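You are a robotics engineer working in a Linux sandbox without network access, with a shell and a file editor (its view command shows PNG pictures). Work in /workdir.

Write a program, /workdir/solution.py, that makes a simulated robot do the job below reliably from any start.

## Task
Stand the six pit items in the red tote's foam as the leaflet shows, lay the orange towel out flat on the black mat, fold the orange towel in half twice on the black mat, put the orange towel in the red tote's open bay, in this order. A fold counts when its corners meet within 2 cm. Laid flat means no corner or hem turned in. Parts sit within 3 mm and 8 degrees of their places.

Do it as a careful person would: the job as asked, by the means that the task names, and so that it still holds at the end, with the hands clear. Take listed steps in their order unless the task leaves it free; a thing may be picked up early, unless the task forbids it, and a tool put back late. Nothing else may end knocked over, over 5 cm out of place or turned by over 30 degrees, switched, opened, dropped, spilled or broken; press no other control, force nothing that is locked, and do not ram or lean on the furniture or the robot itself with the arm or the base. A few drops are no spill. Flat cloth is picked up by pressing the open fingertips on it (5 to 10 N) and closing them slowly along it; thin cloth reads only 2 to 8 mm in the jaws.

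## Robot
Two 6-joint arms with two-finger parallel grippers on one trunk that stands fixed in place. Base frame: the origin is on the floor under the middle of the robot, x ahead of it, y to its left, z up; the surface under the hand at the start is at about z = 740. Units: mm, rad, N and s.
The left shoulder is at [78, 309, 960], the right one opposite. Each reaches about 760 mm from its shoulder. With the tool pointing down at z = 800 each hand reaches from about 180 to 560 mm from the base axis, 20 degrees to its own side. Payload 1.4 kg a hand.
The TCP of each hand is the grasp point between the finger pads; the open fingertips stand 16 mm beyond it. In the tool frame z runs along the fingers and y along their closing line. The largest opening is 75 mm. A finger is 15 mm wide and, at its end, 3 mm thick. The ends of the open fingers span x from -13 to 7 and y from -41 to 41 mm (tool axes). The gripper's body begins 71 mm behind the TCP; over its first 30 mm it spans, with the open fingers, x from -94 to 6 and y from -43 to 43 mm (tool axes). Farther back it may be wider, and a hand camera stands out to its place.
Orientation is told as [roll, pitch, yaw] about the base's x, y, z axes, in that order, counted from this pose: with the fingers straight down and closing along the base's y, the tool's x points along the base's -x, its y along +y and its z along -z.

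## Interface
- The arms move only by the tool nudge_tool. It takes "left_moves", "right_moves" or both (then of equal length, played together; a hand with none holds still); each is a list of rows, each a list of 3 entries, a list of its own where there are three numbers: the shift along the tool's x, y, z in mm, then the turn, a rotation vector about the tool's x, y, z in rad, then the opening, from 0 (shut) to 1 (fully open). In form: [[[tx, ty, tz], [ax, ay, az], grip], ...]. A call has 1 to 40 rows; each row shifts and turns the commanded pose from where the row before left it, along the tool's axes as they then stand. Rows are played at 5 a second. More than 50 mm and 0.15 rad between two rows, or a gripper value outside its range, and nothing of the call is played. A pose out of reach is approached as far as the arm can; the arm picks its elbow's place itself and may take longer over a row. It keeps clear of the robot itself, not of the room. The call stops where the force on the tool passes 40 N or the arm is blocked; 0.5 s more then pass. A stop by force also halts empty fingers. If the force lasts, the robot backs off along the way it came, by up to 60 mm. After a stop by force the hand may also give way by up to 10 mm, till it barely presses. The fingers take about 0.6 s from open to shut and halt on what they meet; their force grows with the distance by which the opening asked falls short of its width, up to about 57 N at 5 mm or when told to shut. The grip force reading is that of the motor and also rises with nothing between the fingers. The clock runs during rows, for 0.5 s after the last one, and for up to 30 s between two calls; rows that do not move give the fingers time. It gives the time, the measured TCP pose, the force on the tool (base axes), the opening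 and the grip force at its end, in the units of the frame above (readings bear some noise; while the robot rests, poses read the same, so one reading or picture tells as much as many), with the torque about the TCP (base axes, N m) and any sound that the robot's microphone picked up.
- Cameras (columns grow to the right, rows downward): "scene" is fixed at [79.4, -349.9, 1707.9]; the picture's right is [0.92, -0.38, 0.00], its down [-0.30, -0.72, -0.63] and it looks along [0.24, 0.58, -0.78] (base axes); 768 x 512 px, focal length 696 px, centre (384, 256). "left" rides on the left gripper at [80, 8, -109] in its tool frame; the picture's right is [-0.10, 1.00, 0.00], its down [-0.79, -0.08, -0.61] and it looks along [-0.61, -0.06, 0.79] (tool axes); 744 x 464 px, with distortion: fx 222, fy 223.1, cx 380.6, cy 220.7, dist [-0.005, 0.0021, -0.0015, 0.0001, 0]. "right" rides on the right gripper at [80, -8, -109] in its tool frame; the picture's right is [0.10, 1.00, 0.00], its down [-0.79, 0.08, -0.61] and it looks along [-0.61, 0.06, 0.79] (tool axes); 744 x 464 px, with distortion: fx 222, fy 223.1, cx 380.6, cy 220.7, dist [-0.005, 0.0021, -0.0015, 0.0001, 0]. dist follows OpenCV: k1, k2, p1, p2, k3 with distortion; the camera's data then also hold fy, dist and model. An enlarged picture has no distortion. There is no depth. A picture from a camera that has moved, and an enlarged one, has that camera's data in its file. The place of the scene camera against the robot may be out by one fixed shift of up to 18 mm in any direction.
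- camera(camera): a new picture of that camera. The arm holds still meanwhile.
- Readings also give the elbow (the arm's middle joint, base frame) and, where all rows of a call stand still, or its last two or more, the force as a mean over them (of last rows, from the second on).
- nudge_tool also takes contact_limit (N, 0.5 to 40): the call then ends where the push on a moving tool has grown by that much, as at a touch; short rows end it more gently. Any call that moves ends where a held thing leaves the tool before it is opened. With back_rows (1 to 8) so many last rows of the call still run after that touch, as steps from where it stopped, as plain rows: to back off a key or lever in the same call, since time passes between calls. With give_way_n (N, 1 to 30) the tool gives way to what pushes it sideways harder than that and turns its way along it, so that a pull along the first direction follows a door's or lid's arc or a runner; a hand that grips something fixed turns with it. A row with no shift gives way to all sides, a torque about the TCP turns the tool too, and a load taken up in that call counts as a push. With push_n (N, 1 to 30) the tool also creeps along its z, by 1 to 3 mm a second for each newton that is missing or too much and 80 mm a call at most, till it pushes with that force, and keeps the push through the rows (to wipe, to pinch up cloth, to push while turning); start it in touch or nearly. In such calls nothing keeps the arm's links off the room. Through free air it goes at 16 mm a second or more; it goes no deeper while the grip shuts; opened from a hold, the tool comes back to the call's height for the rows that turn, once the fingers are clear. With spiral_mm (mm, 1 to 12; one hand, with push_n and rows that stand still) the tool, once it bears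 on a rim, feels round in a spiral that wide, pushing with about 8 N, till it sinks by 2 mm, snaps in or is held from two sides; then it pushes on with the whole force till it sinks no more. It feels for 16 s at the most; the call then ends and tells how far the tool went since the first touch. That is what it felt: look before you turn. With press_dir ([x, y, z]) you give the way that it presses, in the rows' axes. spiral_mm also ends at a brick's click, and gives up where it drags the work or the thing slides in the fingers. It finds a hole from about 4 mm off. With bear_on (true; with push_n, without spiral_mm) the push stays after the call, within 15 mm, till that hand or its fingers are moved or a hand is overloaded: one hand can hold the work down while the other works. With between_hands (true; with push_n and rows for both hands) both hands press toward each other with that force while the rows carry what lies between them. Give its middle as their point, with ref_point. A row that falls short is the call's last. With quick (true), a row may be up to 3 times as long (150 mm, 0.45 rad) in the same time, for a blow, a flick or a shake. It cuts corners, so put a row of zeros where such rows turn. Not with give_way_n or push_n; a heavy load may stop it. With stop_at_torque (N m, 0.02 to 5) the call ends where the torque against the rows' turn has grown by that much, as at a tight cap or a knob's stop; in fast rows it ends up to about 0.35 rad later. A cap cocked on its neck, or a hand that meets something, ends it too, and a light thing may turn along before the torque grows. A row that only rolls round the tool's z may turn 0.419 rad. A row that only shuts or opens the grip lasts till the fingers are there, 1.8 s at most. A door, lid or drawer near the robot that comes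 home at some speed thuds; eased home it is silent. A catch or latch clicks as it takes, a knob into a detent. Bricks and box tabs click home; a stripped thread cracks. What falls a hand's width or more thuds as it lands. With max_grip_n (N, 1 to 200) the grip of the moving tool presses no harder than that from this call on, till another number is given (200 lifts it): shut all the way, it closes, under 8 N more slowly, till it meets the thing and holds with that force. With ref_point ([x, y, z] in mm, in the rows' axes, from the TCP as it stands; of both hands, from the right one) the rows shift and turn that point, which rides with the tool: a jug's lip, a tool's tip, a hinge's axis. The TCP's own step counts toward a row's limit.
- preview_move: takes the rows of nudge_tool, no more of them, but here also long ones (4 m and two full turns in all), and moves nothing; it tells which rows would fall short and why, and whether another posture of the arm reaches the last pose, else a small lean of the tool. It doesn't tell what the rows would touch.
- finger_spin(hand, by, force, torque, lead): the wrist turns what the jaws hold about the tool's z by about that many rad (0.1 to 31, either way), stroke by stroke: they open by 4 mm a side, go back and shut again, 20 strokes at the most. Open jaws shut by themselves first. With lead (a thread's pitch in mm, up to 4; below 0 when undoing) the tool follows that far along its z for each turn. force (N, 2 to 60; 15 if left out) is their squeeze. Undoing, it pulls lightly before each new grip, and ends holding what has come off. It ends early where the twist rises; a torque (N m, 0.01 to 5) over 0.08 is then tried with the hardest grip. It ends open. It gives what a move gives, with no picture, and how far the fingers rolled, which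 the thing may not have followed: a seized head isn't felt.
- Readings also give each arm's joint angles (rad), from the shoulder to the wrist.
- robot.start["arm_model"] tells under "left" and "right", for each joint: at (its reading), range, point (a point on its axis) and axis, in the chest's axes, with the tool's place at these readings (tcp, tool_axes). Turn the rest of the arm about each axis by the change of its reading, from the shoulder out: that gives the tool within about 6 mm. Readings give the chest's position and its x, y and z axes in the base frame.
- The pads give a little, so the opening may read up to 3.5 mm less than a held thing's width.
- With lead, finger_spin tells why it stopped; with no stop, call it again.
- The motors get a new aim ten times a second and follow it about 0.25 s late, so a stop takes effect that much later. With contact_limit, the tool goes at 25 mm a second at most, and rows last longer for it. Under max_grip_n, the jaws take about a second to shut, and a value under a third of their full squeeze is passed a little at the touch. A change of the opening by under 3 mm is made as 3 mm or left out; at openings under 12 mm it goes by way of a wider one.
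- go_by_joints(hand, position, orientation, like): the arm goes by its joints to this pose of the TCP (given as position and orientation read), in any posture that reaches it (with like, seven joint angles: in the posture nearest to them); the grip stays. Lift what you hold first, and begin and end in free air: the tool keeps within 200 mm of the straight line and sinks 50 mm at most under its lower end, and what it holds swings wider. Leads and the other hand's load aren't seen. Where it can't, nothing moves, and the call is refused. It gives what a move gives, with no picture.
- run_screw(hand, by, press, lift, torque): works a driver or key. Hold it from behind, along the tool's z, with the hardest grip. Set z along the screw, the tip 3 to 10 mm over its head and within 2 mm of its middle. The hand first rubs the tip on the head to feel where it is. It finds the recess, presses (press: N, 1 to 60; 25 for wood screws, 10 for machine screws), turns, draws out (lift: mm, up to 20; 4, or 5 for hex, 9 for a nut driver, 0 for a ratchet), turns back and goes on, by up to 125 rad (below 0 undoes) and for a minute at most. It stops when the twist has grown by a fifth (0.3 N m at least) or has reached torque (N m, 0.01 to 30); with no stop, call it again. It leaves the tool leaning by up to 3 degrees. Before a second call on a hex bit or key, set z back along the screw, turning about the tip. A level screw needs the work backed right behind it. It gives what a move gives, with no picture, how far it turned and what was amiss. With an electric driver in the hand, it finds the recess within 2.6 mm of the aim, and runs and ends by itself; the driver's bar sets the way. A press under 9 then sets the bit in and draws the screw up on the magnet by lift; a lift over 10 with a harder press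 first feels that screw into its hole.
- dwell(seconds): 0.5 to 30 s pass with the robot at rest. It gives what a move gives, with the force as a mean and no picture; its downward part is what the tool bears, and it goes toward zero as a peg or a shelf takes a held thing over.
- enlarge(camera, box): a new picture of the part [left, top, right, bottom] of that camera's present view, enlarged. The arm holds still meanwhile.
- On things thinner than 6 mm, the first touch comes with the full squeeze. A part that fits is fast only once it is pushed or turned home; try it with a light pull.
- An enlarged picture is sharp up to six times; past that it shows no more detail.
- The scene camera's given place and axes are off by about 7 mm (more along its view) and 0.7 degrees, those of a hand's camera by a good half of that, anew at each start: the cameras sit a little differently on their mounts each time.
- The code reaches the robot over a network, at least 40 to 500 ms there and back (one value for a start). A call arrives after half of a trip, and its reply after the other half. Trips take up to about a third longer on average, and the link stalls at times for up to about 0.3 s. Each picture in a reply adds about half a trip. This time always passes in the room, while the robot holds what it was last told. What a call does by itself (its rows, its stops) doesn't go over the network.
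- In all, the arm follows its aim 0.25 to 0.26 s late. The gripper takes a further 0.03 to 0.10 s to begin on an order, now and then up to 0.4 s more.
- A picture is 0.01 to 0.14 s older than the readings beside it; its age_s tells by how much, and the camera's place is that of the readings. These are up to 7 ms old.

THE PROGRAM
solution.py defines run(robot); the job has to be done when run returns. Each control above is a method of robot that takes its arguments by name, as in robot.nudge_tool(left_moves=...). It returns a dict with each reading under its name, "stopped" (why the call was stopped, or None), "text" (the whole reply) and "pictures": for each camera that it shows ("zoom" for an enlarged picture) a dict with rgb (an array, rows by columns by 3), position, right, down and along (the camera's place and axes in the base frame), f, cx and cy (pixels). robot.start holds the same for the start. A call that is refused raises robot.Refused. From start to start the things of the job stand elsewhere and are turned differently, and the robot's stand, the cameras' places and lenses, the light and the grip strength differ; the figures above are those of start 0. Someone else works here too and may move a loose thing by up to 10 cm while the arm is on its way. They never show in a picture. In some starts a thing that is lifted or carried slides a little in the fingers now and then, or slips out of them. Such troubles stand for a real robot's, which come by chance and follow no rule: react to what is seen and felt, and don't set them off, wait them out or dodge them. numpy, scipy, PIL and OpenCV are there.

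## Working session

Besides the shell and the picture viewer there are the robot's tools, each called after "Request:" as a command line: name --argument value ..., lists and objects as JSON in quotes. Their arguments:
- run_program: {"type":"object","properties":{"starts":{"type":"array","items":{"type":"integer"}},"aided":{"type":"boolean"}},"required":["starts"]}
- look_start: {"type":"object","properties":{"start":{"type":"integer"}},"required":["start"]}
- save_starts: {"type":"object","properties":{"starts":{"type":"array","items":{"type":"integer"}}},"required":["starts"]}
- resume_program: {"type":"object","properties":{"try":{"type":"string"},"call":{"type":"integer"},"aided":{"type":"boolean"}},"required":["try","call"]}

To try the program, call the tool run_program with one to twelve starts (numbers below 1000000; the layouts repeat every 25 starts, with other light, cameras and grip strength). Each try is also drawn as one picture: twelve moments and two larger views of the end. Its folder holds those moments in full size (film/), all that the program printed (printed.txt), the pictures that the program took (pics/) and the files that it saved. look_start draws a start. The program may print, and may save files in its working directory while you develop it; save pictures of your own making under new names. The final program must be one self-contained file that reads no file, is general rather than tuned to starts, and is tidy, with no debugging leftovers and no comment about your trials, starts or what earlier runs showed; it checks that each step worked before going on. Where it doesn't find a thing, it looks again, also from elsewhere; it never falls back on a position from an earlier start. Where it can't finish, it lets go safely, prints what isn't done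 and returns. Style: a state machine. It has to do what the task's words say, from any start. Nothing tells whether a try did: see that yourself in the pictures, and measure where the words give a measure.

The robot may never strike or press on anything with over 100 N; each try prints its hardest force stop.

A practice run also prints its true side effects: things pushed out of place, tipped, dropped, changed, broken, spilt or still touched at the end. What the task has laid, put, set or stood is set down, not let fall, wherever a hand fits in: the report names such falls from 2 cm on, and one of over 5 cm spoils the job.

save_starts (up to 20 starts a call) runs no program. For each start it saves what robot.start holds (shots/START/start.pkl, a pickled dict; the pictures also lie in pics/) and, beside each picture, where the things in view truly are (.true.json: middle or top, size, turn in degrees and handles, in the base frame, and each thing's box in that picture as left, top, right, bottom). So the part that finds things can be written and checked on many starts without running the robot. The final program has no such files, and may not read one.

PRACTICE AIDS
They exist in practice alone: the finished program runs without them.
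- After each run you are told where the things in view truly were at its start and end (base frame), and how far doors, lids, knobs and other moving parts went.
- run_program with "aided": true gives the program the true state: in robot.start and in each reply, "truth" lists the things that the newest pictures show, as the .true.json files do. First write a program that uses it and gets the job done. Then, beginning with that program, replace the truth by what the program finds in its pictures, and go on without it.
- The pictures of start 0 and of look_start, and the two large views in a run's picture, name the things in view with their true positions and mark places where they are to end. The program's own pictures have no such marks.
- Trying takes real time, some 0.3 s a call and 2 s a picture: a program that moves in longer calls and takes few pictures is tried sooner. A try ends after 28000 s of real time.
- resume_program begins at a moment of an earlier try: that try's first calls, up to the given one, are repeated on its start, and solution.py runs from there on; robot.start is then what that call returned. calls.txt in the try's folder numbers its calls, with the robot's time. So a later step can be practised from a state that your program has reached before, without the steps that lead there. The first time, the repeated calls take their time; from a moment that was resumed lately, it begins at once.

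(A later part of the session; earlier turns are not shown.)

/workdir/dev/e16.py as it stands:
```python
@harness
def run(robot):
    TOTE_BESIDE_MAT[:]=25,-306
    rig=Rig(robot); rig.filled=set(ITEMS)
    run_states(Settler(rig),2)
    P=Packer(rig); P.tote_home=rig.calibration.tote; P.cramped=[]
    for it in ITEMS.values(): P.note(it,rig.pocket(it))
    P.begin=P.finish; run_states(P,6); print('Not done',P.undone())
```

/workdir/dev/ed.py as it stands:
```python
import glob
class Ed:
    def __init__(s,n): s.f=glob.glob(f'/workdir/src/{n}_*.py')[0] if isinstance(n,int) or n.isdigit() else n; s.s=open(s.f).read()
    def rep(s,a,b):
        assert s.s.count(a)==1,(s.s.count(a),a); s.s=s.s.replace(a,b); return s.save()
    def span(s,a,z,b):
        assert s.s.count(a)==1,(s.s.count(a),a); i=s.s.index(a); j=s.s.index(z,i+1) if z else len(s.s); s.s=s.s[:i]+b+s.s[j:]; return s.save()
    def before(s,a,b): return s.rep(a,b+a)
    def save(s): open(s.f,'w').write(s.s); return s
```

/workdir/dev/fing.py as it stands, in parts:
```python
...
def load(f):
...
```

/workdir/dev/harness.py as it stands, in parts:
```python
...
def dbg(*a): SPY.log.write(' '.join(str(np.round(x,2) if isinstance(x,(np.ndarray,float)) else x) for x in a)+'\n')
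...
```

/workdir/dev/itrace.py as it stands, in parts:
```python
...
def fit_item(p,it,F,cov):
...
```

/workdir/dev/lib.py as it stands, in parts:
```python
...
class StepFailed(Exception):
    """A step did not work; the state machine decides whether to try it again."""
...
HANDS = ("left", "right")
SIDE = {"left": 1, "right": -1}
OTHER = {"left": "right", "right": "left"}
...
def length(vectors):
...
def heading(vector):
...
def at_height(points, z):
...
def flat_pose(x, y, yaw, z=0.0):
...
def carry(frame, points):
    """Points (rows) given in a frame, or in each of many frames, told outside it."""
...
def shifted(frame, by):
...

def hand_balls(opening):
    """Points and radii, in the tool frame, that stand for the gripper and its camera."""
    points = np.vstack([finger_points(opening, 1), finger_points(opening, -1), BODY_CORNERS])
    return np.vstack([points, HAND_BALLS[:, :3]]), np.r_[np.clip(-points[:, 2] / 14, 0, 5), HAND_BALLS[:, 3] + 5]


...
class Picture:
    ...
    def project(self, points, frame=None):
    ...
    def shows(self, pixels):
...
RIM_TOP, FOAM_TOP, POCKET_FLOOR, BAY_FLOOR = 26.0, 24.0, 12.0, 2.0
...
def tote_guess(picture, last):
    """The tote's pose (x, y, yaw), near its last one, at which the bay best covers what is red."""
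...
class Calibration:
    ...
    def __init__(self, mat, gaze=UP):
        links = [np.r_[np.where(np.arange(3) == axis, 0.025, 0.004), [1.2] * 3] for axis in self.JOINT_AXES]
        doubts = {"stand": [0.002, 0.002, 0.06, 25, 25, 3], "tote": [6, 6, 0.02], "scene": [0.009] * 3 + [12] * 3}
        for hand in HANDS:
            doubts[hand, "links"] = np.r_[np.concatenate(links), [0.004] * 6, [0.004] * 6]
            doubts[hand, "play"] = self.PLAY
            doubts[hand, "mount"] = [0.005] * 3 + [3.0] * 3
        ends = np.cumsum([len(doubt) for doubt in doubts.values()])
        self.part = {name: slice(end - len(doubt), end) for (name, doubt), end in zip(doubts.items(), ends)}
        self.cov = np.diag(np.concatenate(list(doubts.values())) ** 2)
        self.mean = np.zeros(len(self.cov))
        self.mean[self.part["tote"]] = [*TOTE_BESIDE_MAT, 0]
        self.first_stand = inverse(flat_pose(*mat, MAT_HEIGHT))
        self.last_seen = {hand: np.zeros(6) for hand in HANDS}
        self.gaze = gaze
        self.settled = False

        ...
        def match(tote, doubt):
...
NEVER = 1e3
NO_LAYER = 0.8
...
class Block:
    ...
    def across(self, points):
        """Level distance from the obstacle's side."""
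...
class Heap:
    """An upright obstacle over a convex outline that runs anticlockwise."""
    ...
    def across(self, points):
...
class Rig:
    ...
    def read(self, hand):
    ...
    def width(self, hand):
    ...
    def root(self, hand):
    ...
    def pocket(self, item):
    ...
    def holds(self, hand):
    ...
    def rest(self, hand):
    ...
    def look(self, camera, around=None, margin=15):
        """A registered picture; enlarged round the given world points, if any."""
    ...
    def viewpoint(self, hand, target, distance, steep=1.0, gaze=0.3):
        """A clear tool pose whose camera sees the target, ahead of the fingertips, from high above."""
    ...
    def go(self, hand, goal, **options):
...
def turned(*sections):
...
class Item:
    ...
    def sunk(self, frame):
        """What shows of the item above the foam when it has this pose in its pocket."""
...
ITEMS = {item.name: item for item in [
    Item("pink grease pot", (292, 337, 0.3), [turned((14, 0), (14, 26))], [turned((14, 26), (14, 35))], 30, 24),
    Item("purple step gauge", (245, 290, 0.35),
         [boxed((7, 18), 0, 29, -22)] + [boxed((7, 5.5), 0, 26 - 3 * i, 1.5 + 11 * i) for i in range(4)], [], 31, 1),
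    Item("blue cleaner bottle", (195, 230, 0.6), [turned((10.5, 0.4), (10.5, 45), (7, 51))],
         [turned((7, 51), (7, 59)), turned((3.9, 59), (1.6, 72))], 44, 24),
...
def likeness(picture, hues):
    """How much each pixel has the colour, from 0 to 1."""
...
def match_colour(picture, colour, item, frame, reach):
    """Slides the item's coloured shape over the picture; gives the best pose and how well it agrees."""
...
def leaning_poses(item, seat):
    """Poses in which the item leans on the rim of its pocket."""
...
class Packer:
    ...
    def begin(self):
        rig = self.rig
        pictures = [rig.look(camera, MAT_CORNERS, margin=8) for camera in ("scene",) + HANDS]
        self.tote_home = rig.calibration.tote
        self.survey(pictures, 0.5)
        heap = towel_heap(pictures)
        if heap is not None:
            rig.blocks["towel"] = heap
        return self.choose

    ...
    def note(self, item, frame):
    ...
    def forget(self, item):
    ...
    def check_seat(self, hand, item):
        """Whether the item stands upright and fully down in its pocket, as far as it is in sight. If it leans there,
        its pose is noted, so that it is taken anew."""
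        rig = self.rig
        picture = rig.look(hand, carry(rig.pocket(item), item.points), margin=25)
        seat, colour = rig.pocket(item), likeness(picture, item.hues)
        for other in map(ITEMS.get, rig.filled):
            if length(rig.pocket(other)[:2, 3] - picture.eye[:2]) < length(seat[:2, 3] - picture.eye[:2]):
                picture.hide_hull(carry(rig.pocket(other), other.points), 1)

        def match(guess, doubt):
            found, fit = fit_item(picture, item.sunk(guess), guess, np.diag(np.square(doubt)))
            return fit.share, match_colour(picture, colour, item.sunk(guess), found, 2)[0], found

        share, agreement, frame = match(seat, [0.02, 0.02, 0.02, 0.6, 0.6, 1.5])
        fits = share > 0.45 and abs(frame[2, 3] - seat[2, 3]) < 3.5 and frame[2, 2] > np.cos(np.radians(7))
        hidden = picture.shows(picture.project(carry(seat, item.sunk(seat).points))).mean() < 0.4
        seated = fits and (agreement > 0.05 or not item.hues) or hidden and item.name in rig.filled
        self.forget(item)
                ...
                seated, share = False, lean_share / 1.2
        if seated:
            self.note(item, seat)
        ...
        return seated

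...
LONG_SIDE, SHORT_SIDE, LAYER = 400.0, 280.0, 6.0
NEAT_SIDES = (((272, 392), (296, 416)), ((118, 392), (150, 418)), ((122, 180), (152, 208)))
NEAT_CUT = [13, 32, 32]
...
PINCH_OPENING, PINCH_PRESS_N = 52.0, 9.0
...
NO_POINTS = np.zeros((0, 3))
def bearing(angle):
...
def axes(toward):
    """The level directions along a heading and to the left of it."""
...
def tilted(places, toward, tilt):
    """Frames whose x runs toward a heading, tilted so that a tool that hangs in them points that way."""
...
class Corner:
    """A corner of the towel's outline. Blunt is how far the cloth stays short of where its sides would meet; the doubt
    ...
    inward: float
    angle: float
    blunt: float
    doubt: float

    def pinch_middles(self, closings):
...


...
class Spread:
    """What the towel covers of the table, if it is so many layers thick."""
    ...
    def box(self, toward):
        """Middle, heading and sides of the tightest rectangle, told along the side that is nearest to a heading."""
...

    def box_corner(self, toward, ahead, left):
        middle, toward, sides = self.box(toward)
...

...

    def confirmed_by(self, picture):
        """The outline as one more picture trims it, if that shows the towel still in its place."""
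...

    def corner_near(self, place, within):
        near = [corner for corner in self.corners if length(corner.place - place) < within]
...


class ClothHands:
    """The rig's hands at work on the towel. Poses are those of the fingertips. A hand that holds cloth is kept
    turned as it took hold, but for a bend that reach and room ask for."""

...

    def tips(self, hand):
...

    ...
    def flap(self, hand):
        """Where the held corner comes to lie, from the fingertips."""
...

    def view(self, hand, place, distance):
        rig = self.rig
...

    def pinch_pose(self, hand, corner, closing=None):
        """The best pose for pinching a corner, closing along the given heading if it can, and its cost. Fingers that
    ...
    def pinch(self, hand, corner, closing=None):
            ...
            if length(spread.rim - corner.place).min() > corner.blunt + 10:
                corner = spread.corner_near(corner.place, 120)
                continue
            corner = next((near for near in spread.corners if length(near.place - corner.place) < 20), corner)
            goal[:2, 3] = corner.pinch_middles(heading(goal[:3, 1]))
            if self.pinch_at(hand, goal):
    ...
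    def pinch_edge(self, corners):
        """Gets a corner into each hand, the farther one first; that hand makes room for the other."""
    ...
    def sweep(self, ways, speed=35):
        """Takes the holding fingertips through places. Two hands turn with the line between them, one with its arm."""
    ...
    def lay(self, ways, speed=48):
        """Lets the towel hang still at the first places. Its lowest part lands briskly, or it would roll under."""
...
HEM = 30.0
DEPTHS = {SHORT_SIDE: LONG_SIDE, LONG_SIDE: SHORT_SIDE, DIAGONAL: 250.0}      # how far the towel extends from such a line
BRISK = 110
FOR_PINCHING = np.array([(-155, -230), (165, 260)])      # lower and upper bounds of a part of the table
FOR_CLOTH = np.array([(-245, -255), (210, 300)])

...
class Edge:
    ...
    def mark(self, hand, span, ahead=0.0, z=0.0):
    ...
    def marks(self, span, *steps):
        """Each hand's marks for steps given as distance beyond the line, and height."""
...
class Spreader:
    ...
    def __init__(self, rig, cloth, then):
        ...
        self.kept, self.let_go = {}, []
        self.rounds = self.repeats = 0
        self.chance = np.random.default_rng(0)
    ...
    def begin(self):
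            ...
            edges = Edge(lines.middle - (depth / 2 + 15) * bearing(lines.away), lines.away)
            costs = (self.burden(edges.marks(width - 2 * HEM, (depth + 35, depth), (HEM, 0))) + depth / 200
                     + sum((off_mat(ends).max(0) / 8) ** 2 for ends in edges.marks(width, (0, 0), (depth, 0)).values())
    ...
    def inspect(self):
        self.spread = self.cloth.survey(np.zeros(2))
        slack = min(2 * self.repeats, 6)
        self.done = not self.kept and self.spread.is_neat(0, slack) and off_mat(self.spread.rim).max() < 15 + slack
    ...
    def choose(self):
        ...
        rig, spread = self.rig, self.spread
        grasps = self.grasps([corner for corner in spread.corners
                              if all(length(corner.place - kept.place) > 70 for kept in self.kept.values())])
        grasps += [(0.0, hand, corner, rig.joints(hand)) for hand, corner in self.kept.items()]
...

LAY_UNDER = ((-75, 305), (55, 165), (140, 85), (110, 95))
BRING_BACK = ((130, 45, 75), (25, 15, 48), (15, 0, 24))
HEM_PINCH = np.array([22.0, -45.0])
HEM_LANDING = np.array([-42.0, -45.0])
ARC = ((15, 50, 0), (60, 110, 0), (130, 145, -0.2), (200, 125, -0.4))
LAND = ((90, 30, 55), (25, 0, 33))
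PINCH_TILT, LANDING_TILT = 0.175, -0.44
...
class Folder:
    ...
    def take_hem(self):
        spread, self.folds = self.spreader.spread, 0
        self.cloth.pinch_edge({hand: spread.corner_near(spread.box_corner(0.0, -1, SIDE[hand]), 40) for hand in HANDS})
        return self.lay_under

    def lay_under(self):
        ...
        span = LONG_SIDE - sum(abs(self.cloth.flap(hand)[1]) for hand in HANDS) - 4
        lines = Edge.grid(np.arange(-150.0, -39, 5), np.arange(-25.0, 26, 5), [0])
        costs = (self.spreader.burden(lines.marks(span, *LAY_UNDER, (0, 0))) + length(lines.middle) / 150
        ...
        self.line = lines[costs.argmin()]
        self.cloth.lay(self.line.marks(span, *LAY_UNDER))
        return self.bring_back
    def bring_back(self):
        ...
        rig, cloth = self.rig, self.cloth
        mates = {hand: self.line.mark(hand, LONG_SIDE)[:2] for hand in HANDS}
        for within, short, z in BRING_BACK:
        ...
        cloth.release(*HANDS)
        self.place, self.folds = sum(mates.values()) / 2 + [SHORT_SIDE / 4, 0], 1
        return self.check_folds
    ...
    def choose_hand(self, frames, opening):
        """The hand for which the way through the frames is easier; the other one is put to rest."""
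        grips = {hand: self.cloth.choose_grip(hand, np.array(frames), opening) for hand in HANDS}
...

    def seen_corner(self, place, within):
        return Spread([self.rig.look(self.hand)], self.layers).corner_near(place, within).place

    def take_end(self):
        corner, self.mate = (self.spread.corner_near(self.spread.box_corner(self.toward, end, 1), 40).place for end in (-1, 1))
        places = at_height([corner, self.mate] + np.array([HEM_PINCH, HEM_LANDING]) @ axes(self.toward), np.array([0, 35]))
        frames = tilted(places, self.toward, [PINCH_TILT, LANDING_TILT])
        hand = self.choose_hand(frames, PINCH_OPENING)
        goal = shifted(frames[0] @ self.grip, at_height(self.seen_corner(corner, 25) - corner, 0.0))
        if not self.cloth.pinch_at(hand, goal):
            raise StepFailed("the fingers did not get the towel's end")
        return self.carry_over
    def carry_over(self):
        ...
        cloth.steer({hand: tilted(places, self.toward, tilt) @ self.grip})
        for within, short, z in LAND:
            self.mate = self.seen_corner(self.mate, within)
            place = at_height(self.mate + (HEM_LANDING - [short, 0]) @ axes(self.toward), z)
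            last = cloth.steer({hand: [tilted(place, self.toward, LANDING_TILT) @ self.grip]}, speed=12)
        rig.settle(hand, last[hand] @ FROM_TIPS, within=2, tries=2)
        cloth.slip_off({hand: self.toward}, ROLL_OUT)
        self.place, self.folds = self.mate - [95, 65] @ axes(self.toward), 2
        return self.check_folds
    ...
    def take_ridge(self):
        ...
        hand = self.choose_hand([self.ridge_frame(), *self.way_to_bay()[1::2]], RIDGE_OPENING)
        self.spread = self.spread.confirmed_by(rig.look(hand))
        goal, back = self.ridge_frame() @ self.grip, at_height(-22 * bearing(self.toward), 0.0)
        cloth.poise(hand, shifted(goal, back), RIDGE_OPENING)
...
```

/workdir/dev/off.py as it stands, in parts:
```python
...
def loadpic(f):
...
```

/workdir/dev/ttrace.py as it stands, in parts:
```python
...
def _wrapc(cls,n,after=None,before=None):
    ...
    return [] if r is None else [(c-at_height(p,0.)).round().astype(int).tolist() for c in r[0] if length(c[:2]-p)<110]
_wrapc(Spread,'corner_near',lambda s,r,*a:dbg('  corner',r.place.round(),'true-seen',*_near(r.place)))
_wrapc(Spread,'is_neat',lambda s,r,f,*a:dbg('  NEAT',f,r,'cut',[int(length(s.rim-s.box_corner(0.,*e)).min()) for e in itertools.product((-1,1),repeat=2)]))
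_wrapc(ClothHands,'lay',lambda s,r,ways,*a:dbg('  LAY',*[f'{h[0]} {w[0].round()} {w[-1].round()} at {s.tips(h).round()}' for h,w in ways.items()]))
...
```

```bash
cd /workdir/dev; cat > e_.py <<'EOF'
from ed import Ed
e=Ed(40)
e.span("\n        def match(guess, doubt):","        if seated:",'''        sunk = item.sunk(seat)
        frame, fit = fit_item(picture, sunk, seat, np.diag(np.square([0.02, 0.02, 0.02, 0.6, 0.6, 1.5])))
        coloured = not item.hues or match_colour(picture, likeness(picture, item.hues), sunk, seat, 2)[0] > 0.06
        fits = fit.share > 0.45 and abs(frame[2, 3] - seat[2, 3]) < 3.5 and frame[2, 2] > np.cos(np.radians(7))
        hidden = picture.shows(picture.project(carry(seat, sunk.points))).mean() < 0.4
        seated = coloured and fits or hidden and item.name in rig.filled
        self.forget(item)
        least = max(1.2 * fit.share, 0.75)
        for guess in leaning_poses(item, seat) if least < 1 and not hidden else ():
            frame, fit = fit_item(picture, item.sunk(guess), guess, np.diag(np.square([0.12, 0.12, 0.05, 2.5, 2.5, 2.5])))
            if fit.share > least and fit.matched > 30 and frame[2, 2] < np.cos(np.radians(9)):
                self.note(item, frame)
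                seated, least = False, fit.share
''')
e.rep('''        rig = self.rig
        picture = rig.look(hand, carry(rig.pocket(item), item.points), margin=25)
        seat, colour = rig.pocket(item), likeness(picture, item.hues)
''','''        rig = self.rig
        picture = rig.look(hand, carry(rig.pocket(item), item.points), margin=25)
        seat = rig.pocket(item)
''')
EOF
python3 e_.py; python3 build.py ttrace.py itrace.py e16.py
```

```text
(no output)
```

Request:
resume_program --try "075_start56" --call 280 --aided true

```text
start 56: the program ran to its end; ended at 565 s after 152 calls; force stops 0; side effects: none; picture: runs/078_start56/film.png
truly, at the start (base frame, mm): yellow oil bottle middle [468.0, -137.0, 781.0], turned 44.0 degrees; blue cleaner bottle middle [479.0, -77.0, 778.0], turned -105.0 degrees; clear wheel tube middle [402.0, -82.0, 766.0], turned -17.0 degrees; green battery tin middle [443.0, -27.0, 759.0], turned -45.0 degrees; purple step gauge middle [341.0, -36.0, 756.0], turned 45.0 degrees; pink grease pot middle [556.0, -104.0, 759.0], turned -19.0 degrees; orange towel middle [626.0, 98.0, 767.0], its own corners [[593.0, 181.0, 745.0], [589.0, 35.0, 745.0], [568.0, 129.0, 765.0], [761.0, 102.0, 750.0]], 22% lying open; black mat top [562.0, 18.0, 742.0], turned -135.0 degrees; red tote's open bay top [312.0, -284.0, 744.0], turned -135.0 degrees; red tote middle [279.0, -251.0, 754.0], turned -135.0 degrees; pit kit leaflet middle [575.0, -389.0, 873.0], turned -131.0 degrees; shipping label middle [144.0, -504.0, 815.0], turned -135.0 degrees
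truly, at the end (base frame, mm): yellow oil bottle middle [342.0, -65.0, 795.0], turned 179.0 degrees; blue cleaner bottle middle [306.0, -101.0, 792.0], turned -89.0 degrees; clear wheel tube middle [268.0, -140.0, 779.0], turned -31.0 degrees; green battery tin middle [223.0, -187.0, 771.0], turned 46.0 degrees; purple step gauge middle [332.0, -136.0, 770.0], turned -134.0 degrees; pink grease pot middle [265.0, -203.0, 772.0], turned 49.0 degrees; orange towel middle [626.0, 98.0, 767.0], its own corners [[593.0, 181.0, 745.0], [589.0, 35.0, 745.0], [568.0, 129.0, 765.0], [761.0, 102.0, 750.0]], 22% lying open; black mat top [562.0, 18.0, 742.0], turned -135.0 degrees; red tote's open bay top [396.0, -247.0, 745.0], turned -134.0 degrees; red tote middle [363.0, -215.0, 755.0], turned -134.0 degrees; pit kit leaflet middle [575.0, -389.0, 873.0], turned -131.0 degrees; shipping label middle [144.0, -504.0, 815.0], turned -135.0 degrees
Setback: the pink grease pot is not seated.
Setback: the pink grease pot is nowhere to be seen.
Setback: the pink grease pot is nowhere to be seen.
Not done ['stand the pink grease pot in the foam']
real 213 s
```

```bash
cd /workdir/dev; ./T 078 170 | grep -v "check_seat" | head -70
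```

```text
== /workdir/runs/078_start56/log.txt
STATE begin call 0 real 0
STATE look_at_fingers call 3 real 7
STATE finish call 5 real 10
STATE choose call 14 real 24
PLAN pink grease pot right lean 10.12 -37.5 w 28 True [ -50.57 -359.92 22.26] [-0.01 0.74 0.67] -> [ -50.96 -366.86 12 ] [-0 0 1] 1.79
STATE hover pink grease pot (array([ -51.6,-372.6, 34 ]),162.0,49) call 14 real 26
STATE pick pink grease pot (array([ -51.6,-372.6, 34 ]),162.0,49) call 17 real 31
STATE carry_over pink grease pot (array([ -53.7,-380.4, 54 ]),162.0,47) call 26 real 39
 refit pink grease pot 25 1.0 [ 0.36 -0.53 0 ] [-0.86 -0.67 0.44] mid [ -50.63 -365.67 89.84] tilt 2.06 (array([ -51.6,-365.6, 89 ]),95.0,3)
 refit pink grease pot 25 1.0 [ 0.67 -1.05 -0 ] [-0.71 -0.59 0.56] mid [ -50.48 -365.59 89.95] tilt 2.61 (array([ -51.6,-365.6, 89 ]),95.0,3)
 refit pink grease pot 25 1.0 [ 0.03 -0.04 0.01] [0.01 0 0.01] mid [ -50.46 -365.58 89.97] tilt 2.66 (array([ -51.6,-365.6, 89 ]),95.0,3)
STATE insert pink grease pot (array([ -51.6,-365.6, 89 ]),95.0,3) call 29 real 45
 refit pink grease pot 25 1.0 [ 0.06 -0.11 0.02] [ 0 0.02 -0.03] mid [ -51.26 -365.22 49.06] tilt 0.45 (array([ -51.6,-365.6, 48 ]),95.0,1)
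 refit pink grease pot 25 1.0 [ 0.41 -0.7 0.02] [0.17 0.11 0.05] mid [ -51.09 -365.13 49.15] tilt 1.13 (array([ -51.6,-365.6, 48 ]),95.0,1)
 refit pink grease pot 25 1.0 [ 0.02 -0.04 0.02] [0.01 0.01 0.01] mid [ -51.08 -365.12 49.15] tilt 1.18 (array([ -51.6,-365.6, 48 ]),95.0,1)
STATE release pink grease pot (array([ -52.3,-367.7, 30 ]),94.0,1) call 38 real 54
Setback: the pink grease pot is not seated.
STATE recover pink grease pot (array([ -53.7,-366.3, 30 ]),94.0,1) call 42 real 59
STATE choose pink grease pot (array([ -53.7,-366.3, 30 ]),94.0,1) call 43 real 59
STATE search pink grease pot (array([ -53.7,-366.3, 30 ]),94.0,1) call 43 real 59
 find pink grease pot 0.27 [ 114.83 -197.41 19.56] [0 0 1] (array([ -53.7,-366.3, 30 ]),94.0,1)
 find pink grease pot 0.24 [ 29.7 -191.2 19.44] [ 0 -0 1] (array([ -53.7,-366.3, 30 ]),94.0,1)
 find pink grease pot 0.29 [ 155.05 -192.23 19.47] [0 0 1] (array([ -53.7,-366.3, 30 ]),94.0,1)
 find pink grease pot 0.14 [ 99.71 -188.94 19.46] [-0 0 1] (array([ -53.7,-366.3, 30 ]),94.0,1)
 find pink grease pot 0.0 (array([ -53.7,-366.3, 30 ]),94.0,1)
 find pink grease pot 0.31 [ 106.85 -181.37 15.98] [-1 -0 0] (array([ -53.7,-366.3, 30 ]),94.0,1)
 find pink grease pot 0.0 (array([ -53.7,-366.3, 30 ]),94.0,1)
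 find pink grease pot 0.33 [ -63.84 -362.87 41.42] [-0 -0 1] (array([ -53.7,-366.3, 30 ]),94.0,1)
 find pink grease pot 0.28 [ -62 -364.74 41.48] [-0 0 1] (array([ -53.7,-366.3, 30 ]),94.0,1)
 find pink grease pot 0.0 (array([ -53.7,-366.3, 30 ]),94.0,1)
Setback: the pink grease pot is nowhere to be seen.
STATE recover pink grease pot (array([ -53.7,-366.3, 30 ]),94.0,1) call 79 real 112
STATE choose pink grease pot (array([ -53.7,-366.3, 30 ]),94.0,1) call 79 real 112
STATE search pink grease pot (array([ -53.7,-366.3, 30 ]),94.0,1) call 79 real 112
 find pink grease pot 0.27 [ 104.6 -201.16 19.52] [-0 -0 1] (array([ -53.7,-366.3, 30 ]),94.0,1)
 find pink grease pot 0.27 [ 27.15 -191.56 19.46] [-0 0 1] (array([ -53.7,-366.3, 30 ]),94.0,1)
 find pink grease pot 0.37 [ 152.92 -193.45 19.48] [ 0 -0 1] (array([ -53.7,-366.3, 30 ]),94.0,1)
 find pink grease pot 0.23 [ 80.23 -215.41 16 ] [-1 0 -0] (array([ -53.7,-366.3, 30 ]),94.0,1)
 find pink grease pot 0.13 [ 96.6 -188.62 19.46] [0 0 1] (array([ -53.7,-366.3, 30 ]),94.0,1)
 find pink grease pot 0.0 (array([ -53.7,-366.3, 30 ]),94.0,1)
 find pink grease pot 0.33 [ -62.28 -363.13 41.42] [0 0 1] (array([ -53.7,-366.3, 30 ]),94.0,1)
 find pink grease pot 0.36 [ -55.92 -366.32 41.52] [-0 0 1] (array([ -53.7,-366.3, 30 ]),94.0,1)
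 find pink grease pot 0.0 (array([ -53.7,-366.3, 30 ]),94.0,1)
Setback: the pink grease pot is nowhere to be seen.
STATE recover pink grease pot (array([ -53.7,-366.3, 30 ]),94.0,1) call 116 real 165
STATE choose pink grease pot (array([ -53.7,-366.3, 30 ]),94.0,1) call 116 real 165
PLAN green battery tin right lean -1.51 -15.0 w 32 True [ -93.37 -378.26 17.95] [-0 0.23 0.97] -> [ -95.58 -384.28 12 ] [0 0 1] 0.06
STATE hover green battery tin (array([ -95.5,-382.5, 35 ]),91.0,14) call 116 real 165
STATE pick green battery tin (array([ -95.5,-382.5, 35 ]),91.0,14) call 120 real 172
STATE carry_over green battery tin (array([ -95.5,-385.4, 55 ]),91.0,13) call 129 real 179
 refit green battery tin 43 0.98 [ 3.98 0.13 -0.32] [-0.36 -0.28 0.4 ] mid [ -96.24 -381.47 150.83] tilt 4.7 (array([ -96.2,-381.8, 152 ]),90.0,5)
 refit green battery tin 43 0.98 [ 4.06 0.12 -0.36] [-0.34 -0.29 0.42] mid [ -96.23 -381.48 150.85] tilt 4.78 (array([ -96.2,-381.8, 152 ]),90.0,5)
 refit green battery tin 43 0.98 [ 0 0.13 -0.05] [-0.02 -0 -0 ] mid [ -96.25 -381.48 150.85] tilt 4.79 (array([ -96.2,-381.8, 152 ]),90.0,5)
STATE insert green battery tin (array([ -96.2,-381.8, 152 ]),90.0,5) call 132 real 184
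 refit green battery tin 42 0.93 [-0.51 -0.16 0.42] [ 0.09 -0.05 -1.19] mid [ -95.38 -384.99 46.04] tilt 0.24 (array([ -94.8,-384.7, 48 ]),91.0,3)
 refit green battery tin 42 0.93 [-0.54 -0.16 0.43] [ 0.09 -0.04 -1.23] mid [ -95.39 -384.98 46 ] tilt 0.22 (array([ -94.8,-384.7, 48 ]),91.0,3)
 refit green battery tin 42 0.93 [-0.04 -0.11 0.14] [-0.01 0.01 -0.01] mid [ -95.39 -384.97 45.99] tilt 0.3 (array([ -94.8,-384.7, 48 ]),91.0,3)
STATE release green battery tin (array([ -94.8,-384.7, 30 ]),91.0,3) call 141 real 195
STATE choose green battery tin (array([ -94.8,-384.7, 29 ]),91.0,1) call 145 real 200
STATE finish green battery tin (array([ -94.8,-384.7, 29 ]),91.0,1) call 145 real 200
STATE slide_tote_back green battery tin (array([ -94.8,-384.7, 29 ]),91.0,1) call 152 real 213
Not done ['stand the pink grease pot in the foam']
```

```bash
cd /workdir/dev; grep -n "check_seat pink" ../runs/078_start56/log.txt | awk 'NR%25==1' | cut -c1-170; python3 show.py 078_start56 'p04[1-6]' 4 0.45
```

```text
62:     check_seat pink grease pot 19 0.26 [-0.15 -0.25  0.01] [-1.1   0.2  -0.88] mid [ -52.06 -366.7    28.62] tilt 0.29 (array([ -51.6, -372.6,   34. ]), 162.0, 49)
101:     check_seat pink grease pot 14 0.23 [-0.46  0.6  -0.05] [0.41 0.68 2.94] mid [ -50.61 -366.1    32.44] tilt 0.75 (array([ -51.6, -372.6,   34. ]), 162.0, 49)
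167:     check_seat pink grease pot 36 0.92 [ 0.83 -0.23  0.06] [-0.11 -0.82  1.78] mid [ -53.89 -366.31   31.28] tilt 0.86 (array([ -53.7, -366.3,   30. ]), 94.0, 1)
4
```

View /tmp/m.png

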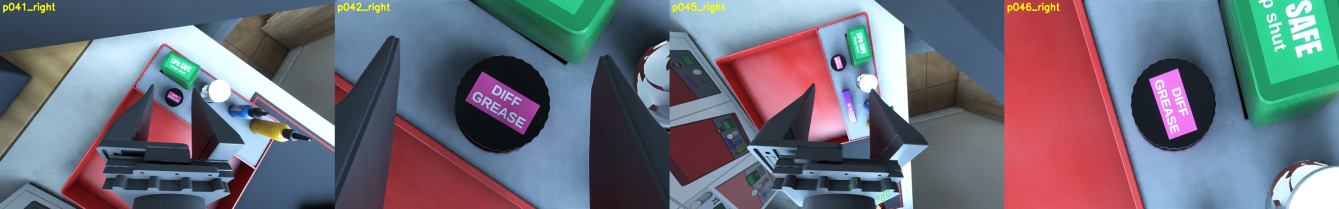

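```bash
cd /workdir/dev; cat > e_.py <<'EOF'
from ed import Ed
e=Ed(35)
e.rep('''    symmetry: int       # how many turns about its axis leave it alike
''','''    symmetry: int       # how many turns about its axis leave it alike
    labels: tuple = ()  # patches of its colour on the dark parts
''')
e.rep("[turned((14, 26), (14, 35))], 30, 24),","[turned((14, 26), (14, 35))], 30, 24,\n         (turned((8, 35)),)),")
e.rep("    parts = [(carry(frame, part), i < len(item.coloured)) for i, part in enumerate(item.coloured + item.dark)]\n",
"    parts = [(carry(frame, part), i >= len(item.dark)) for i, part in enumerate([*item.dark, *item.coloured, *item.labels])]\n")
e=Ed(30)
e.rep('''            ground = np.maximum(ground, (block.top + 5) * (block.across(points) < radii + 22))
''','''            beside = block.across(points) - radii
            neared = (beside < np.maximum(beside[:, [0, -1]].min(1, keepdims=True) - 2, 3)).any(1, keepdims=True)
            ground = np.maximum(ground, (block.top + 5) * (neared & (beside < 22)))
''')
EOF
python3 e_.py; python3 build.py; cat > t_x.py <<'EOF'
from off import *
it=ITEMS['pink grease pot']
for f in ('078_start56/p042_right','078_start56/p046_right','075_start51/p038_right','075_start51/p038_left'):
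    try: p=loadpic(f'/workdir/runs/{f}.pkl')
    except: continue
    seat=p.d['tote']@flat_pose(*it.middle,0,POCKET_FLOOR); print(match_colour(p,likeness(p,it.hues),it.sunk(seat),seat,2)[0])
for f in ('075_start65/p165_left','075_start65/p171_left','075_start65/p238_right'):
  for g in glob.glob(f'/workdir/runs/{f[:16]}*.pkl'):
    p=loadpic(g); t=time.time(); print(g,tote_guess(p,np.array([-10,-390.,0])),time.time()-t)
EOF
python3 t_x.py; for s in 51 53 62 64 72; do ./T 075_start$s 150 | sed -n '/STATE take_hem/,$p' | grep "STATE\|LAY\|GAP\|BOX\|PINCH\|Setback" | head -12; done
```

```text
0.37795414644423836
0.45395921305147485
0.529468228065454
/workdir/runs/075_start65/p165_left.pkl [ -34.  -462.    -0.1] 0.018846988677978516
/workdir/runs/075_start65/p238_right.pkl [ -40.  -462.    -0.1] 0.019361257553100586
STATE take_hem call 473 real 1779
 PINCH right [-130 -174] closing 91.0 lean -0.0 width 4.2 tips [-135 -173 29] true [-16,1,27]
 PINCH left [-144 151] closing 91.0 lean -0.0 width 4.2 tips [-146 141 37] true [-15,-11,36]
STATE lay_under call 489 real 1856
 LAY l [-115 165 305] [ 70 165 95] at [ 72 157 108] r [-115 -165 305] [ 70 -165 95] at [ 77 -153 110]
STATE bring_back call 493 real 1875
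STATE check_folds call 506 real 1915
 BOX 0.42 [ 72 -25] [405 128] (27,-225 2.0T) (-12,170 8.3) (116,181 0.0) (147,-223 1.0)
 GAP survey pairs [[-37,-2,6],[-9,-23,13]] at [ 61 -221 3]
STATE take_end call 513 real 1928
Setback: the towel shows no corner where one is needed.
STATE recover call 515 real 1933
STATE take_hem call 301 real 856
 PINCH right [-133 -177] closing 88.0 lean -0.0 width 9.5 tips [-139 -178 28] true [-24,-4,30]
 PINCH left [-139 147] closing 88.0 lean -0.0 width 4.4 tips [-145 138 33] true [-16,-8,35]
STATE lay_under call 318 real 920
 LAY l [-115 165 305] [ 70 165 95] at [ 68 157 69] r [-115 -165 305] [ 70 -165 95] at [ 72 -153 99]
STATE bring_back call 322 real 945
STATE check_folds call 335 real 991
 BOX 0.47 [ 84 -22] [398 137] (57,-221 1.2T) (-19,160 5.6T) (114,187 0.1) (190,-205 0.0)
 GAP survey pairs [[1,1,8],[7,-8,7]] at [ 56 -226 3]
STATE take_end call 342 real 1004
 PINCH left [ 96 -195] closing 101.0 lean 41.0 width 4.4 tips [ 91 -193 22] true [-41,-24,16] [-46,-25,6]
STATE carry_over call 348 real 1027
STATE take_hem call 411 real 1252
 PINCH right [-134 -172] closing 92.0 lean 24.0 width 5.5 tips [-141 -175 25] true [-21,-5,28]
 PINCH left [-149 152] closing 92.0 lean 24.0 width 6.2 tips [-155 140 32] true [-21,-13,27]
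STATE lay_under call 424 real 1302
 LAY l [-115 165 305] [ 70 165 95] at [ 62 154 87] r [-115 -165 305] [ 70 -165 95] at [ 72 -160 100]
STATE bring_back call 428 real 1323
STATE check_folds call 441 real 1361
 BOX 0.47 [ 44 -10] [405 146] (-23,-196 0.0T) (-19,195 6.4T) (121,191 0.0) (116,-219 5.8)
 GAP survey pairs [[-4,6,8],[-7,-13,4]] at [ -24 -203 3]
STATE take_end call 448 real 1372
 PINCH left [ 23 -180] closing 89.0 lean 35.0 width 8.6 tips [ 20 -173 21] true [-43,-12,17] [-49,-13,31]
STATE carry_over call 456 real 1394
STATE take_hem call 408 real 1331
 PINCH right [-135 -170] closing 90.0 lean 18.0 width 4.1 tips [-140 -172 25] true [-19,-3,22]
 PINCH left [-147 156] closing 90.0 lean 12.0 width 3.8 tips [-151 146 31] true [-14,-11,42]
STATE lay_under call 425 real 1393
 LAY l [-115 166 305] [ 70 166 95] at [ 69 154 87] r [-115 -166 305] [ 70 -166 95] at [ 66 -163 90]
STATE bring_back call 429 real 1416
STATE check_folds call 442 real 1459
 BOX 0.47 [ 31 -14] [404 144] (108,-219 5.1) (-33,-206 1.2T) (-40,187 0.0T) (99,191 0.1)
 GAP survey pairs [[-7,8,0],[0,-2,9]] at [ -29 -209 7]
STATE take_end call 449 real 1474
 PINCH left [ 12 -185] closing 91.0 lean 18.0 width 7.7 tips [ 6 -177 24] true [-34,-15,28] [-51,-9,39]
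STATE carry_over call 457 real 1498
STATE take_hem call 390 real 1208
 PINCH right [-128 -177] closing 92.0 lean 6.0 width 4.6 tips [-131 -174 31] true [-18,0,28]
 PINCH left [-145 147] closing 92.0 lean -0.0 width 5.2 tips [-150 135 31] true [-7,-11,39]
STATE lay_under call 415 real 1313
 LAY l [-115 166 305] [ 70 166 95] at [ 71 158 93] r [-115 -166 305] [ 70 -166 95] at [ 73 -154 100]
STATE bring_back call 419 real 1338
STATE check_folds call 432 real 1393
 BOX 0.47 [ 84 -23] [401 141] (33,-224 0.7T) (4,171 2.2T) (138,179 0.0) (170,-216 0.0)
 GAP survey pairs [[2,-10,1],[1,19,-9]] at [ 33 -221 3]
STATE take_end call 439 real 1409
 PINCH left [ 78 -203] closing 95.0 lean 35.0 width 6.8 tips [ 76 -197 20] true [-41,-19,14] [-47,-14,14]
STATE carry_over call 447 real 1432
```

```bash
cd /workdir/dev; python3 show.py 075_start53 'p3(2[3-9]|[3-4]|5[0-6])' 5 0.4; ./T 075_start53 150 | sed -n '/STATE take_end/,$p' | head -20
```

```text
14
STATE take_end call 342 real 1004
 corner [ 57 -221] true-seen [0,-4,11] [-1,-5,3]
 corner [-19 160] true-seen [7,-7,11] [0,1,4]
 corner [ 56 -225] true-seen [1,0,11] [0,-1,3]
 PINCH left [ 96 -195] closing 101.0 lean 41.0 width 4.4 tips [ 91 -193 22] true [-41,-24,16] [-46,-25,6]
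STATE carry_over call 348 real 1027
Setback: the towel shows no corner where one is needed.
STATE recover call 350 real 1040
 PINCH left [53 3] closing 101.0 lean 38.0 width 4.4 tips [ 53 3 127] true [-43,-19,129]
STATE check_folds call 354 real 1059
 BOX 0.34 [36 43] [245 226] (-78,22 0.0T) (-23,98 2.4T) (-18,129 3.4) (8,163 7.7T) (142,172 0.3) (152,-2 5.3) (17,-84 2.8)
TOWEL [[12,156,9],[-19,91,5],[-78,20,3],[7,165,3]] 0.37
 GAP survey pairs [[85,145,0],[31,65,4]] at [-78 20 3]
 NEAT 1 False cut [64,72,62,2]
Setback: the corners of the fold do not meet.
STATE recover call 360 real 1071
STATE inspect call 362 real 1073
 BOX 0.35 [39 42] [250 231] (22,-86 2.9) (-77,21 0.0T) (-20,98 2.5T) (8,165 10.7T) (146,172 0.8) (155,-5 3.5)
TOWEL [[12,156,9],[-19,91,5],[-78,20,3],[7,165,3]] 0.37
 NEAT 0 False cut [66,77,62,3]
```

View /tmp/m.png

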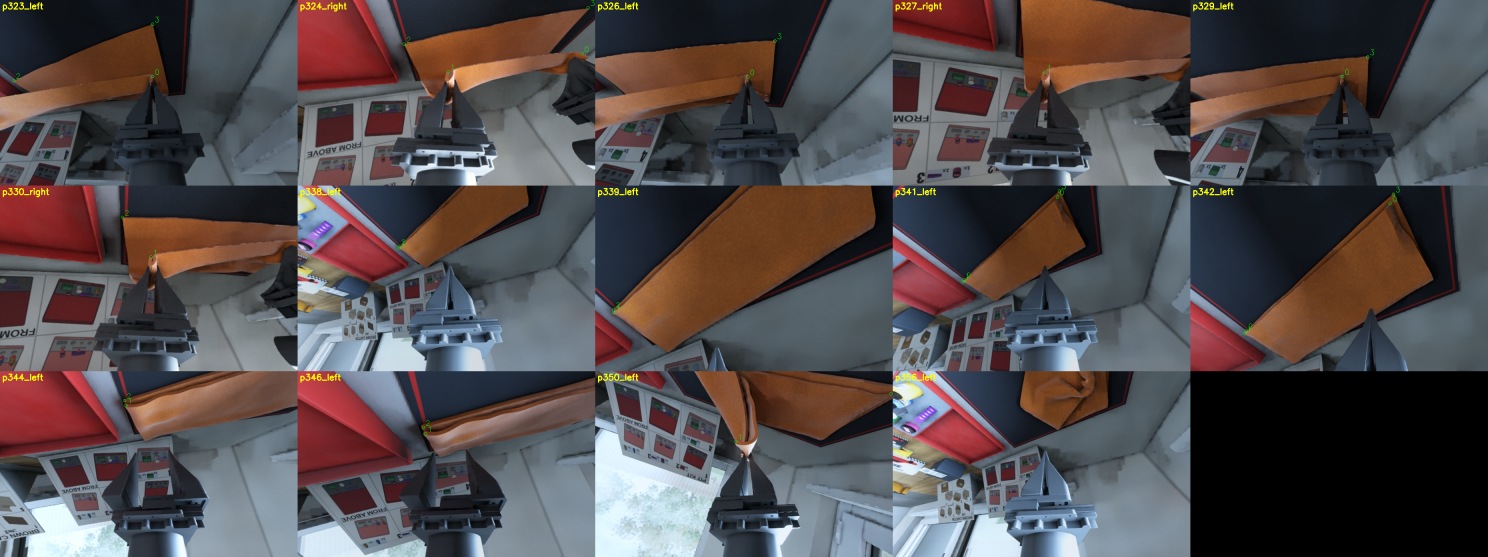

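```bash
cd /workdir/dev; cat > e_.py <<'EOF'
from ed import Ed
e=Ed(45)
e.span("    def box_corner(","    def confirmed_by(",'''    def box_corners(self, toward):
        """The corners of that rectangle: near right, near left, far right, far left."""
        middle, toward, sides = self.box(toward)
        return [Corner(middle + sides / 2 * end @ axes(toward), toward + heading(-np.array(end)), np.pi / 2, 0.0, 0.5)
                for end in itertools.product((-1, 1), repeat=2)]

    def is_neat(self, folds, slack=0):
        """Whether this is the full rectangle of a towel that is flat, or truly folded so many times."""
        sides = np.sort(self.box(0.0)[2])
        least, most = NEAT_SIDES[folds]
        cut = max(length(self.rim - corner.place).min() for corner in self.box_corners(0.0))
        return (least <= sides).all() and (sides <= most).all() and cut < NEAT_CUT[folds] + slack

''')
e.span("    def corner_near(","\n\nclass ClothHands",'''    def corner_like(self, corner, within):
        """This outline's corner that best answers to an expected one; that one itself if none is made out."""
        near = [each for each in self.corners
                if length(each.place - corner.place) < within and np.cos(each.inward - corner.inward) > 0.7]
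        return min(near, key=lambda each: length(each.place - corner.place) + within / 3 * min(each.doubt, 1), default=corner)
''')
e.rep("((118, 392), (150, 418))","((132, 390), (152, 415))")
e.span("    def view(self, hand","    def pinch_pose(",'''    def view(self, place, distance):
        """An enlarged picture of the towel, from the free hand that is best placed to look at this place."""
        rig = self.rig
        hand = min(HANDS, key=lambda hand: abs(np.log(length(rig.root(hand)[:2] - place) / 400)) + NEVER * rig.holds(hand))
        if not rig.holds(OTHER[hand]):
            rig.rest(OTHER[hand])
        rig.go(hand, rig.viewpoint(hand, at_height(place, 0.0), distance, gaze=0.2), opening=0)
        if rig.width(hand) > 2 * NO_LAYER:
            rig.load[hand] = NO_POINTS
            raise StepFailed("the towel clings to the fingers")
        return rig.look(hand, at_height(Spread([rig.look(hand)]).rim, 0.0))

    def survey(self, place, layers=1):
        """The whole outline of the towel; looks again where a part of it is hidden."""
        pictures = []
        for distance in (440, 360, 300):
            pictures.append(self.view(place, distance / layers ** 0.35))
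            spread = Spread(pictures, layers)
            unknown = spread.open_ended
            for hand in filter(self.rig.holds, HANDS):
                unknown = unknown & (length(spread.rim - self.tips(hand)[:2]) > 110)
            if unknown.sum() < 12:
                break
            place = spread.rim[gaussian_filter1d(np.float32(unknown), 25, mode="wrap").argmax()]
        self.rig.blocks["towel"] = Heap(cv2.convexHull(np.float32(spread.rim))[:, 0], 40.0)
        return spread

''')
e.rep('''                corner = spread.corner_near(corner.place, 120)
                continue
            corner = next((near for near in spread.corners if length(near.place - corner.place) < 20), corner)
''','''                corner, last = spread.corner_like(corner, 120), corner
                if corner is last:
                    break
                continue
            corner = spread.corner_like(corner, 20)
''')
e=Ed(50)
e.rep("(depth + 35, depth), (HEM, 0)))","(depth + 35, depth), (HEM, 15)))")
e.rep('''        grasps = self.grasps([corner for corner in spread.corners
''','''        flat = [spread.corner_like(corner, 20) for corner in spread.box_corners(0.0) if spread.is_neat(0)]
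        grasps = self.grasps([corner for corner in flat or spread.corners
''')
e.rep("        self.spread = self.cloth.survey(np.zeros(2))\n",'''        self.misses += 1
        self.spread = self.cloth.survey(np.array(SEARCH_PLACES[(self.misses - 1) % len(SEARCH_PLACES)]))
        self.misses = 0
''')
e.rep("self.rounds = self.repeats = 0","self.rounds = self.repeats = self.misses = 0")
e.rep("BRISK = 110\n","BRISK = 110\nSEARCH_PLACES = ((0, 0), (0, -300), (0, 220), (-150, 0))\n")
e=Ed(55)
e.rep("LAY_UNDER = ((-75, 305), (55, 165), (140, 85), (110, 95))","LAY_UNDER = ((-85, 280), (45, 135), (115, 80), (100, 90))")
e.rep("(15, 0, 24))","(15, 0, 16))")
e.rep("LAND = ((90, 30, 55), (25, 0, 33))","LAND = ((55, 70), (25, 48), (0, 33))\nDRAGGED = 14.0      # how far the lower half follows the end that is lifted")
e.span("        spread, self.folds = self.spreader.spread, 0","        return self.lay_under",'''        spread, self.folds = self.spreader.spread, 0
        right, left = (spread.corner_like(corner, 20) for corner in spread.box_corners(0.0)[:2])
        self.cloth.pinch_edge({"left": left, "right": right})
''')
e.rep("np.arange(-150.0, -39, 5)","np.arange(-150.0, -59, 5)")
e.rep("self.cloth.lay(self.line.marks(span, *LAY_UNDER))","self.cloth.lay(self.line.marks(span, *LAY_UNDER), BRISK)")
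e.span("        mates = {hand: self.line.mark(","        for hand in HANDS:\n            rig.settle",'''        mates = {hand: Corner(self.line.mark(hand, LONG_SIDE)[:2], -SIDE[hand] * np.pi / 4) for hand in HANDS}
        for within, short, z in BRING_BACK:
            mates = {hand: Spread([rig.look(hand)]).corner_like(mate, within) for hand, mate in mates.items()}
            last = cloth.sweep({hand: [at_height(mate.place - cloth.flap(hand) + [short, 0], z)] for hand, mate in mates.items()},
                               speed=12)
''')
e.rep("sum(mates.values()) / 2","sum(mate.place for mate in mates.values()) / 2")
e.span("    def seen_corner(","        if not self.cloth.pinch_at",'''    def take_end(self):
        corner, mate = (self.spread.corner_like(corner, 25) for corner in self.spread.box_corners(self.toward)[1::2])
        self.mate = replace(mate, place=mate.place - DRAGGED * bearing(self.toward))
        places = [corner.place, self.mate.place] + np.array([HEM_PINCH, HEM_LANDING]) @ axes(self.toward)
        frames = tilted(at_height(places, np.array([0, 35])), self.toward, [PINCH_TILT, LANDING_TILT])
        hand = self.choose_hand(frames, PINCH_OPENING)
        goal = shifted(frames[0] @ self.grip, at_height(self.spread.corner_like(corner, 20).place - corner.place, 0.0))
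''')
e.rep('''        """The hand for which the way through the frames is easier; the other one is put to rest."""''','''        """Takes the hand for which the way through the frames is easier over the first, and looks at the towel again."""''')
e.rep('''opening)
        return self.hand
''','''opening)
        self.spread = self.spread.confirmed_by(self.rig.look(self.hand))
        return self.hand
''')
e.rep("        self.spread = self.spread.confirmed_by(rig.look(hand))\n","")
e.span("        for within, short, z in LAND:","            last = cloth.steer",'''        for short, z in LAND:
            self.mate = Spread([rig.look(hand)], self.layers).corner_like(self.mate, 25)
            place = at_height(self.mate.place + (HEM_LANDING - [short, 0]) @ axes(self.toward), z)
''')
e.rep("self.mate - [95, 65]","self.mate.place - [95, 65]")
e=Ed(45)
e.rep('''    angle: float
    blunt: float
    doubt: float
''','''    angle: float = np.pi / 2
    blunt: float = 0.0
    doubt: float = 0.5
''')
e.rep("toward + heading(-np.array(end)), np.pi / 2, 0.0, 0.5)","toward + heading(-np.array(end)))")
s=open('ttrace.py').read()
s=s.replace("_wrapc(Spread,'corner_near',lambda s,r,*a:dbg('  corner',r.place.round(),","_wrapc(Spread,'corner_like',lambda s,r,c,*a:dbg('  corner' if r is not c else '  UNSEEN corner',r.place.round(),")
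s=s.replace("[int(length(s.rim-s.box_corner(0.,*e)).min()) for e in itertools.product((-1,1),repeat=2)]","[int(length(s.rim-c.place).min()) for c in s.box_corners(0.)]")
open('ttrace.py','w').write(s)
EOF
python3 e_.py; sed -i 's/^SPLIT=1/SPLIT=0/' e13.py; python3 build.py tw.py ttrace.py e13.py
```

```text
(no output)
```

Request:
resume_program --try "075_start53" --call 301 --aided true

```text
start 53: the program ran to its end; ended at 613 s after 90 calls; force stops 0; side effects: none; picture: runs/079_start53/film.png
truly, at the start (base frame, mm): yellow oil bottle middle [509.0, 101.0, 781.0], turned -39.0 degrees; blue cleaner bottle middle [441.0, 123.0, 778.0], turned 15.0 degrees; clear wheel tube middle [567.0, 47.0, 766.0], turned -61.0 degrees; green battery tin middle [308.0, 168.0, 759.0], turned 118.0 degrees; purple step gauge middle [334.0, -5.0, 756.0], turned 116.0 degrees; pink grease pot middle [354.0, 104.0, 759.0], turned -4.0 degrees; orange towel middle [467.0, 226.0, 769.0], its own corners [[385.0, 270.0, 745.0], [477.0, 152.0, 745.0], [413.0, 222.0, 804.0], [565.0, 315.0, 745.0]], 21% lying open; black mat top [435.0, 160.0, 742.0], turned -90.0 degrees; red tote's open bay top [471.0, -230.0, 744.0], turned -90.0 degrees; red tote middle [425.0, -230.0, 754.0], turned -90.0 degrees
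truly, at the end (base frame, mm): yellow oil bottle middle [304.0, -137.0, 793.0], turned -100.0 degrees; blue cleaner bottle middle [305.0, -188.0, 790.0], turned 163.0 degrees; clear wheel tube middle [304.0, -242.0, 778.0], turned -104.0 degrees; green battery tin middle [303.0, -308.0, 771.0], turned -91.0 degrees; purple step gauge middle [347.0, -195.0, 768.0], turned -91.0 degrees; pink grease pot middle [347.0, -290.0, 771.0], turned -58.0 degrees; orange towel middle [402.0, 260.0, 755.0], its own corners [[340.0, 366.0, 749.0], [359.0, 372.0, 770.0], [306.0, 256.0, 745.0], [348.0, 373.0, 745.0]], 33% lying open; black mat top [435.0, 160.0, 742.0], turned -90.0 degrees; red tote's open bay top [471.0, -231.0, 744.0], turned -90.0 degrees; black motor box middle [340.0, -470.0, 758.0], turned 7.0 degrees; yellow wheel box middle [348.0, -545.0, 755.0], turned -4.0 degrees; red tote middle [424.0, -230.0, 754.0], turned -90.0 degrees; shipping label middle [508.0, -505.0, 815.0], turned -90.0 degrees; white shell box middle [395.0, -630.0, 774.0], turned 0.0 degrees; label feeder middle [546.0, -505.0, 777.0], turned -90.0 degrees
truly, parts that move: second window handle turns from 0 (shut) to 90 (open) degrees: 0 at the start, 0 to 0 on the way, 0 at the end
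Setback: the corners of the fold do not meet.
real 227 s
```

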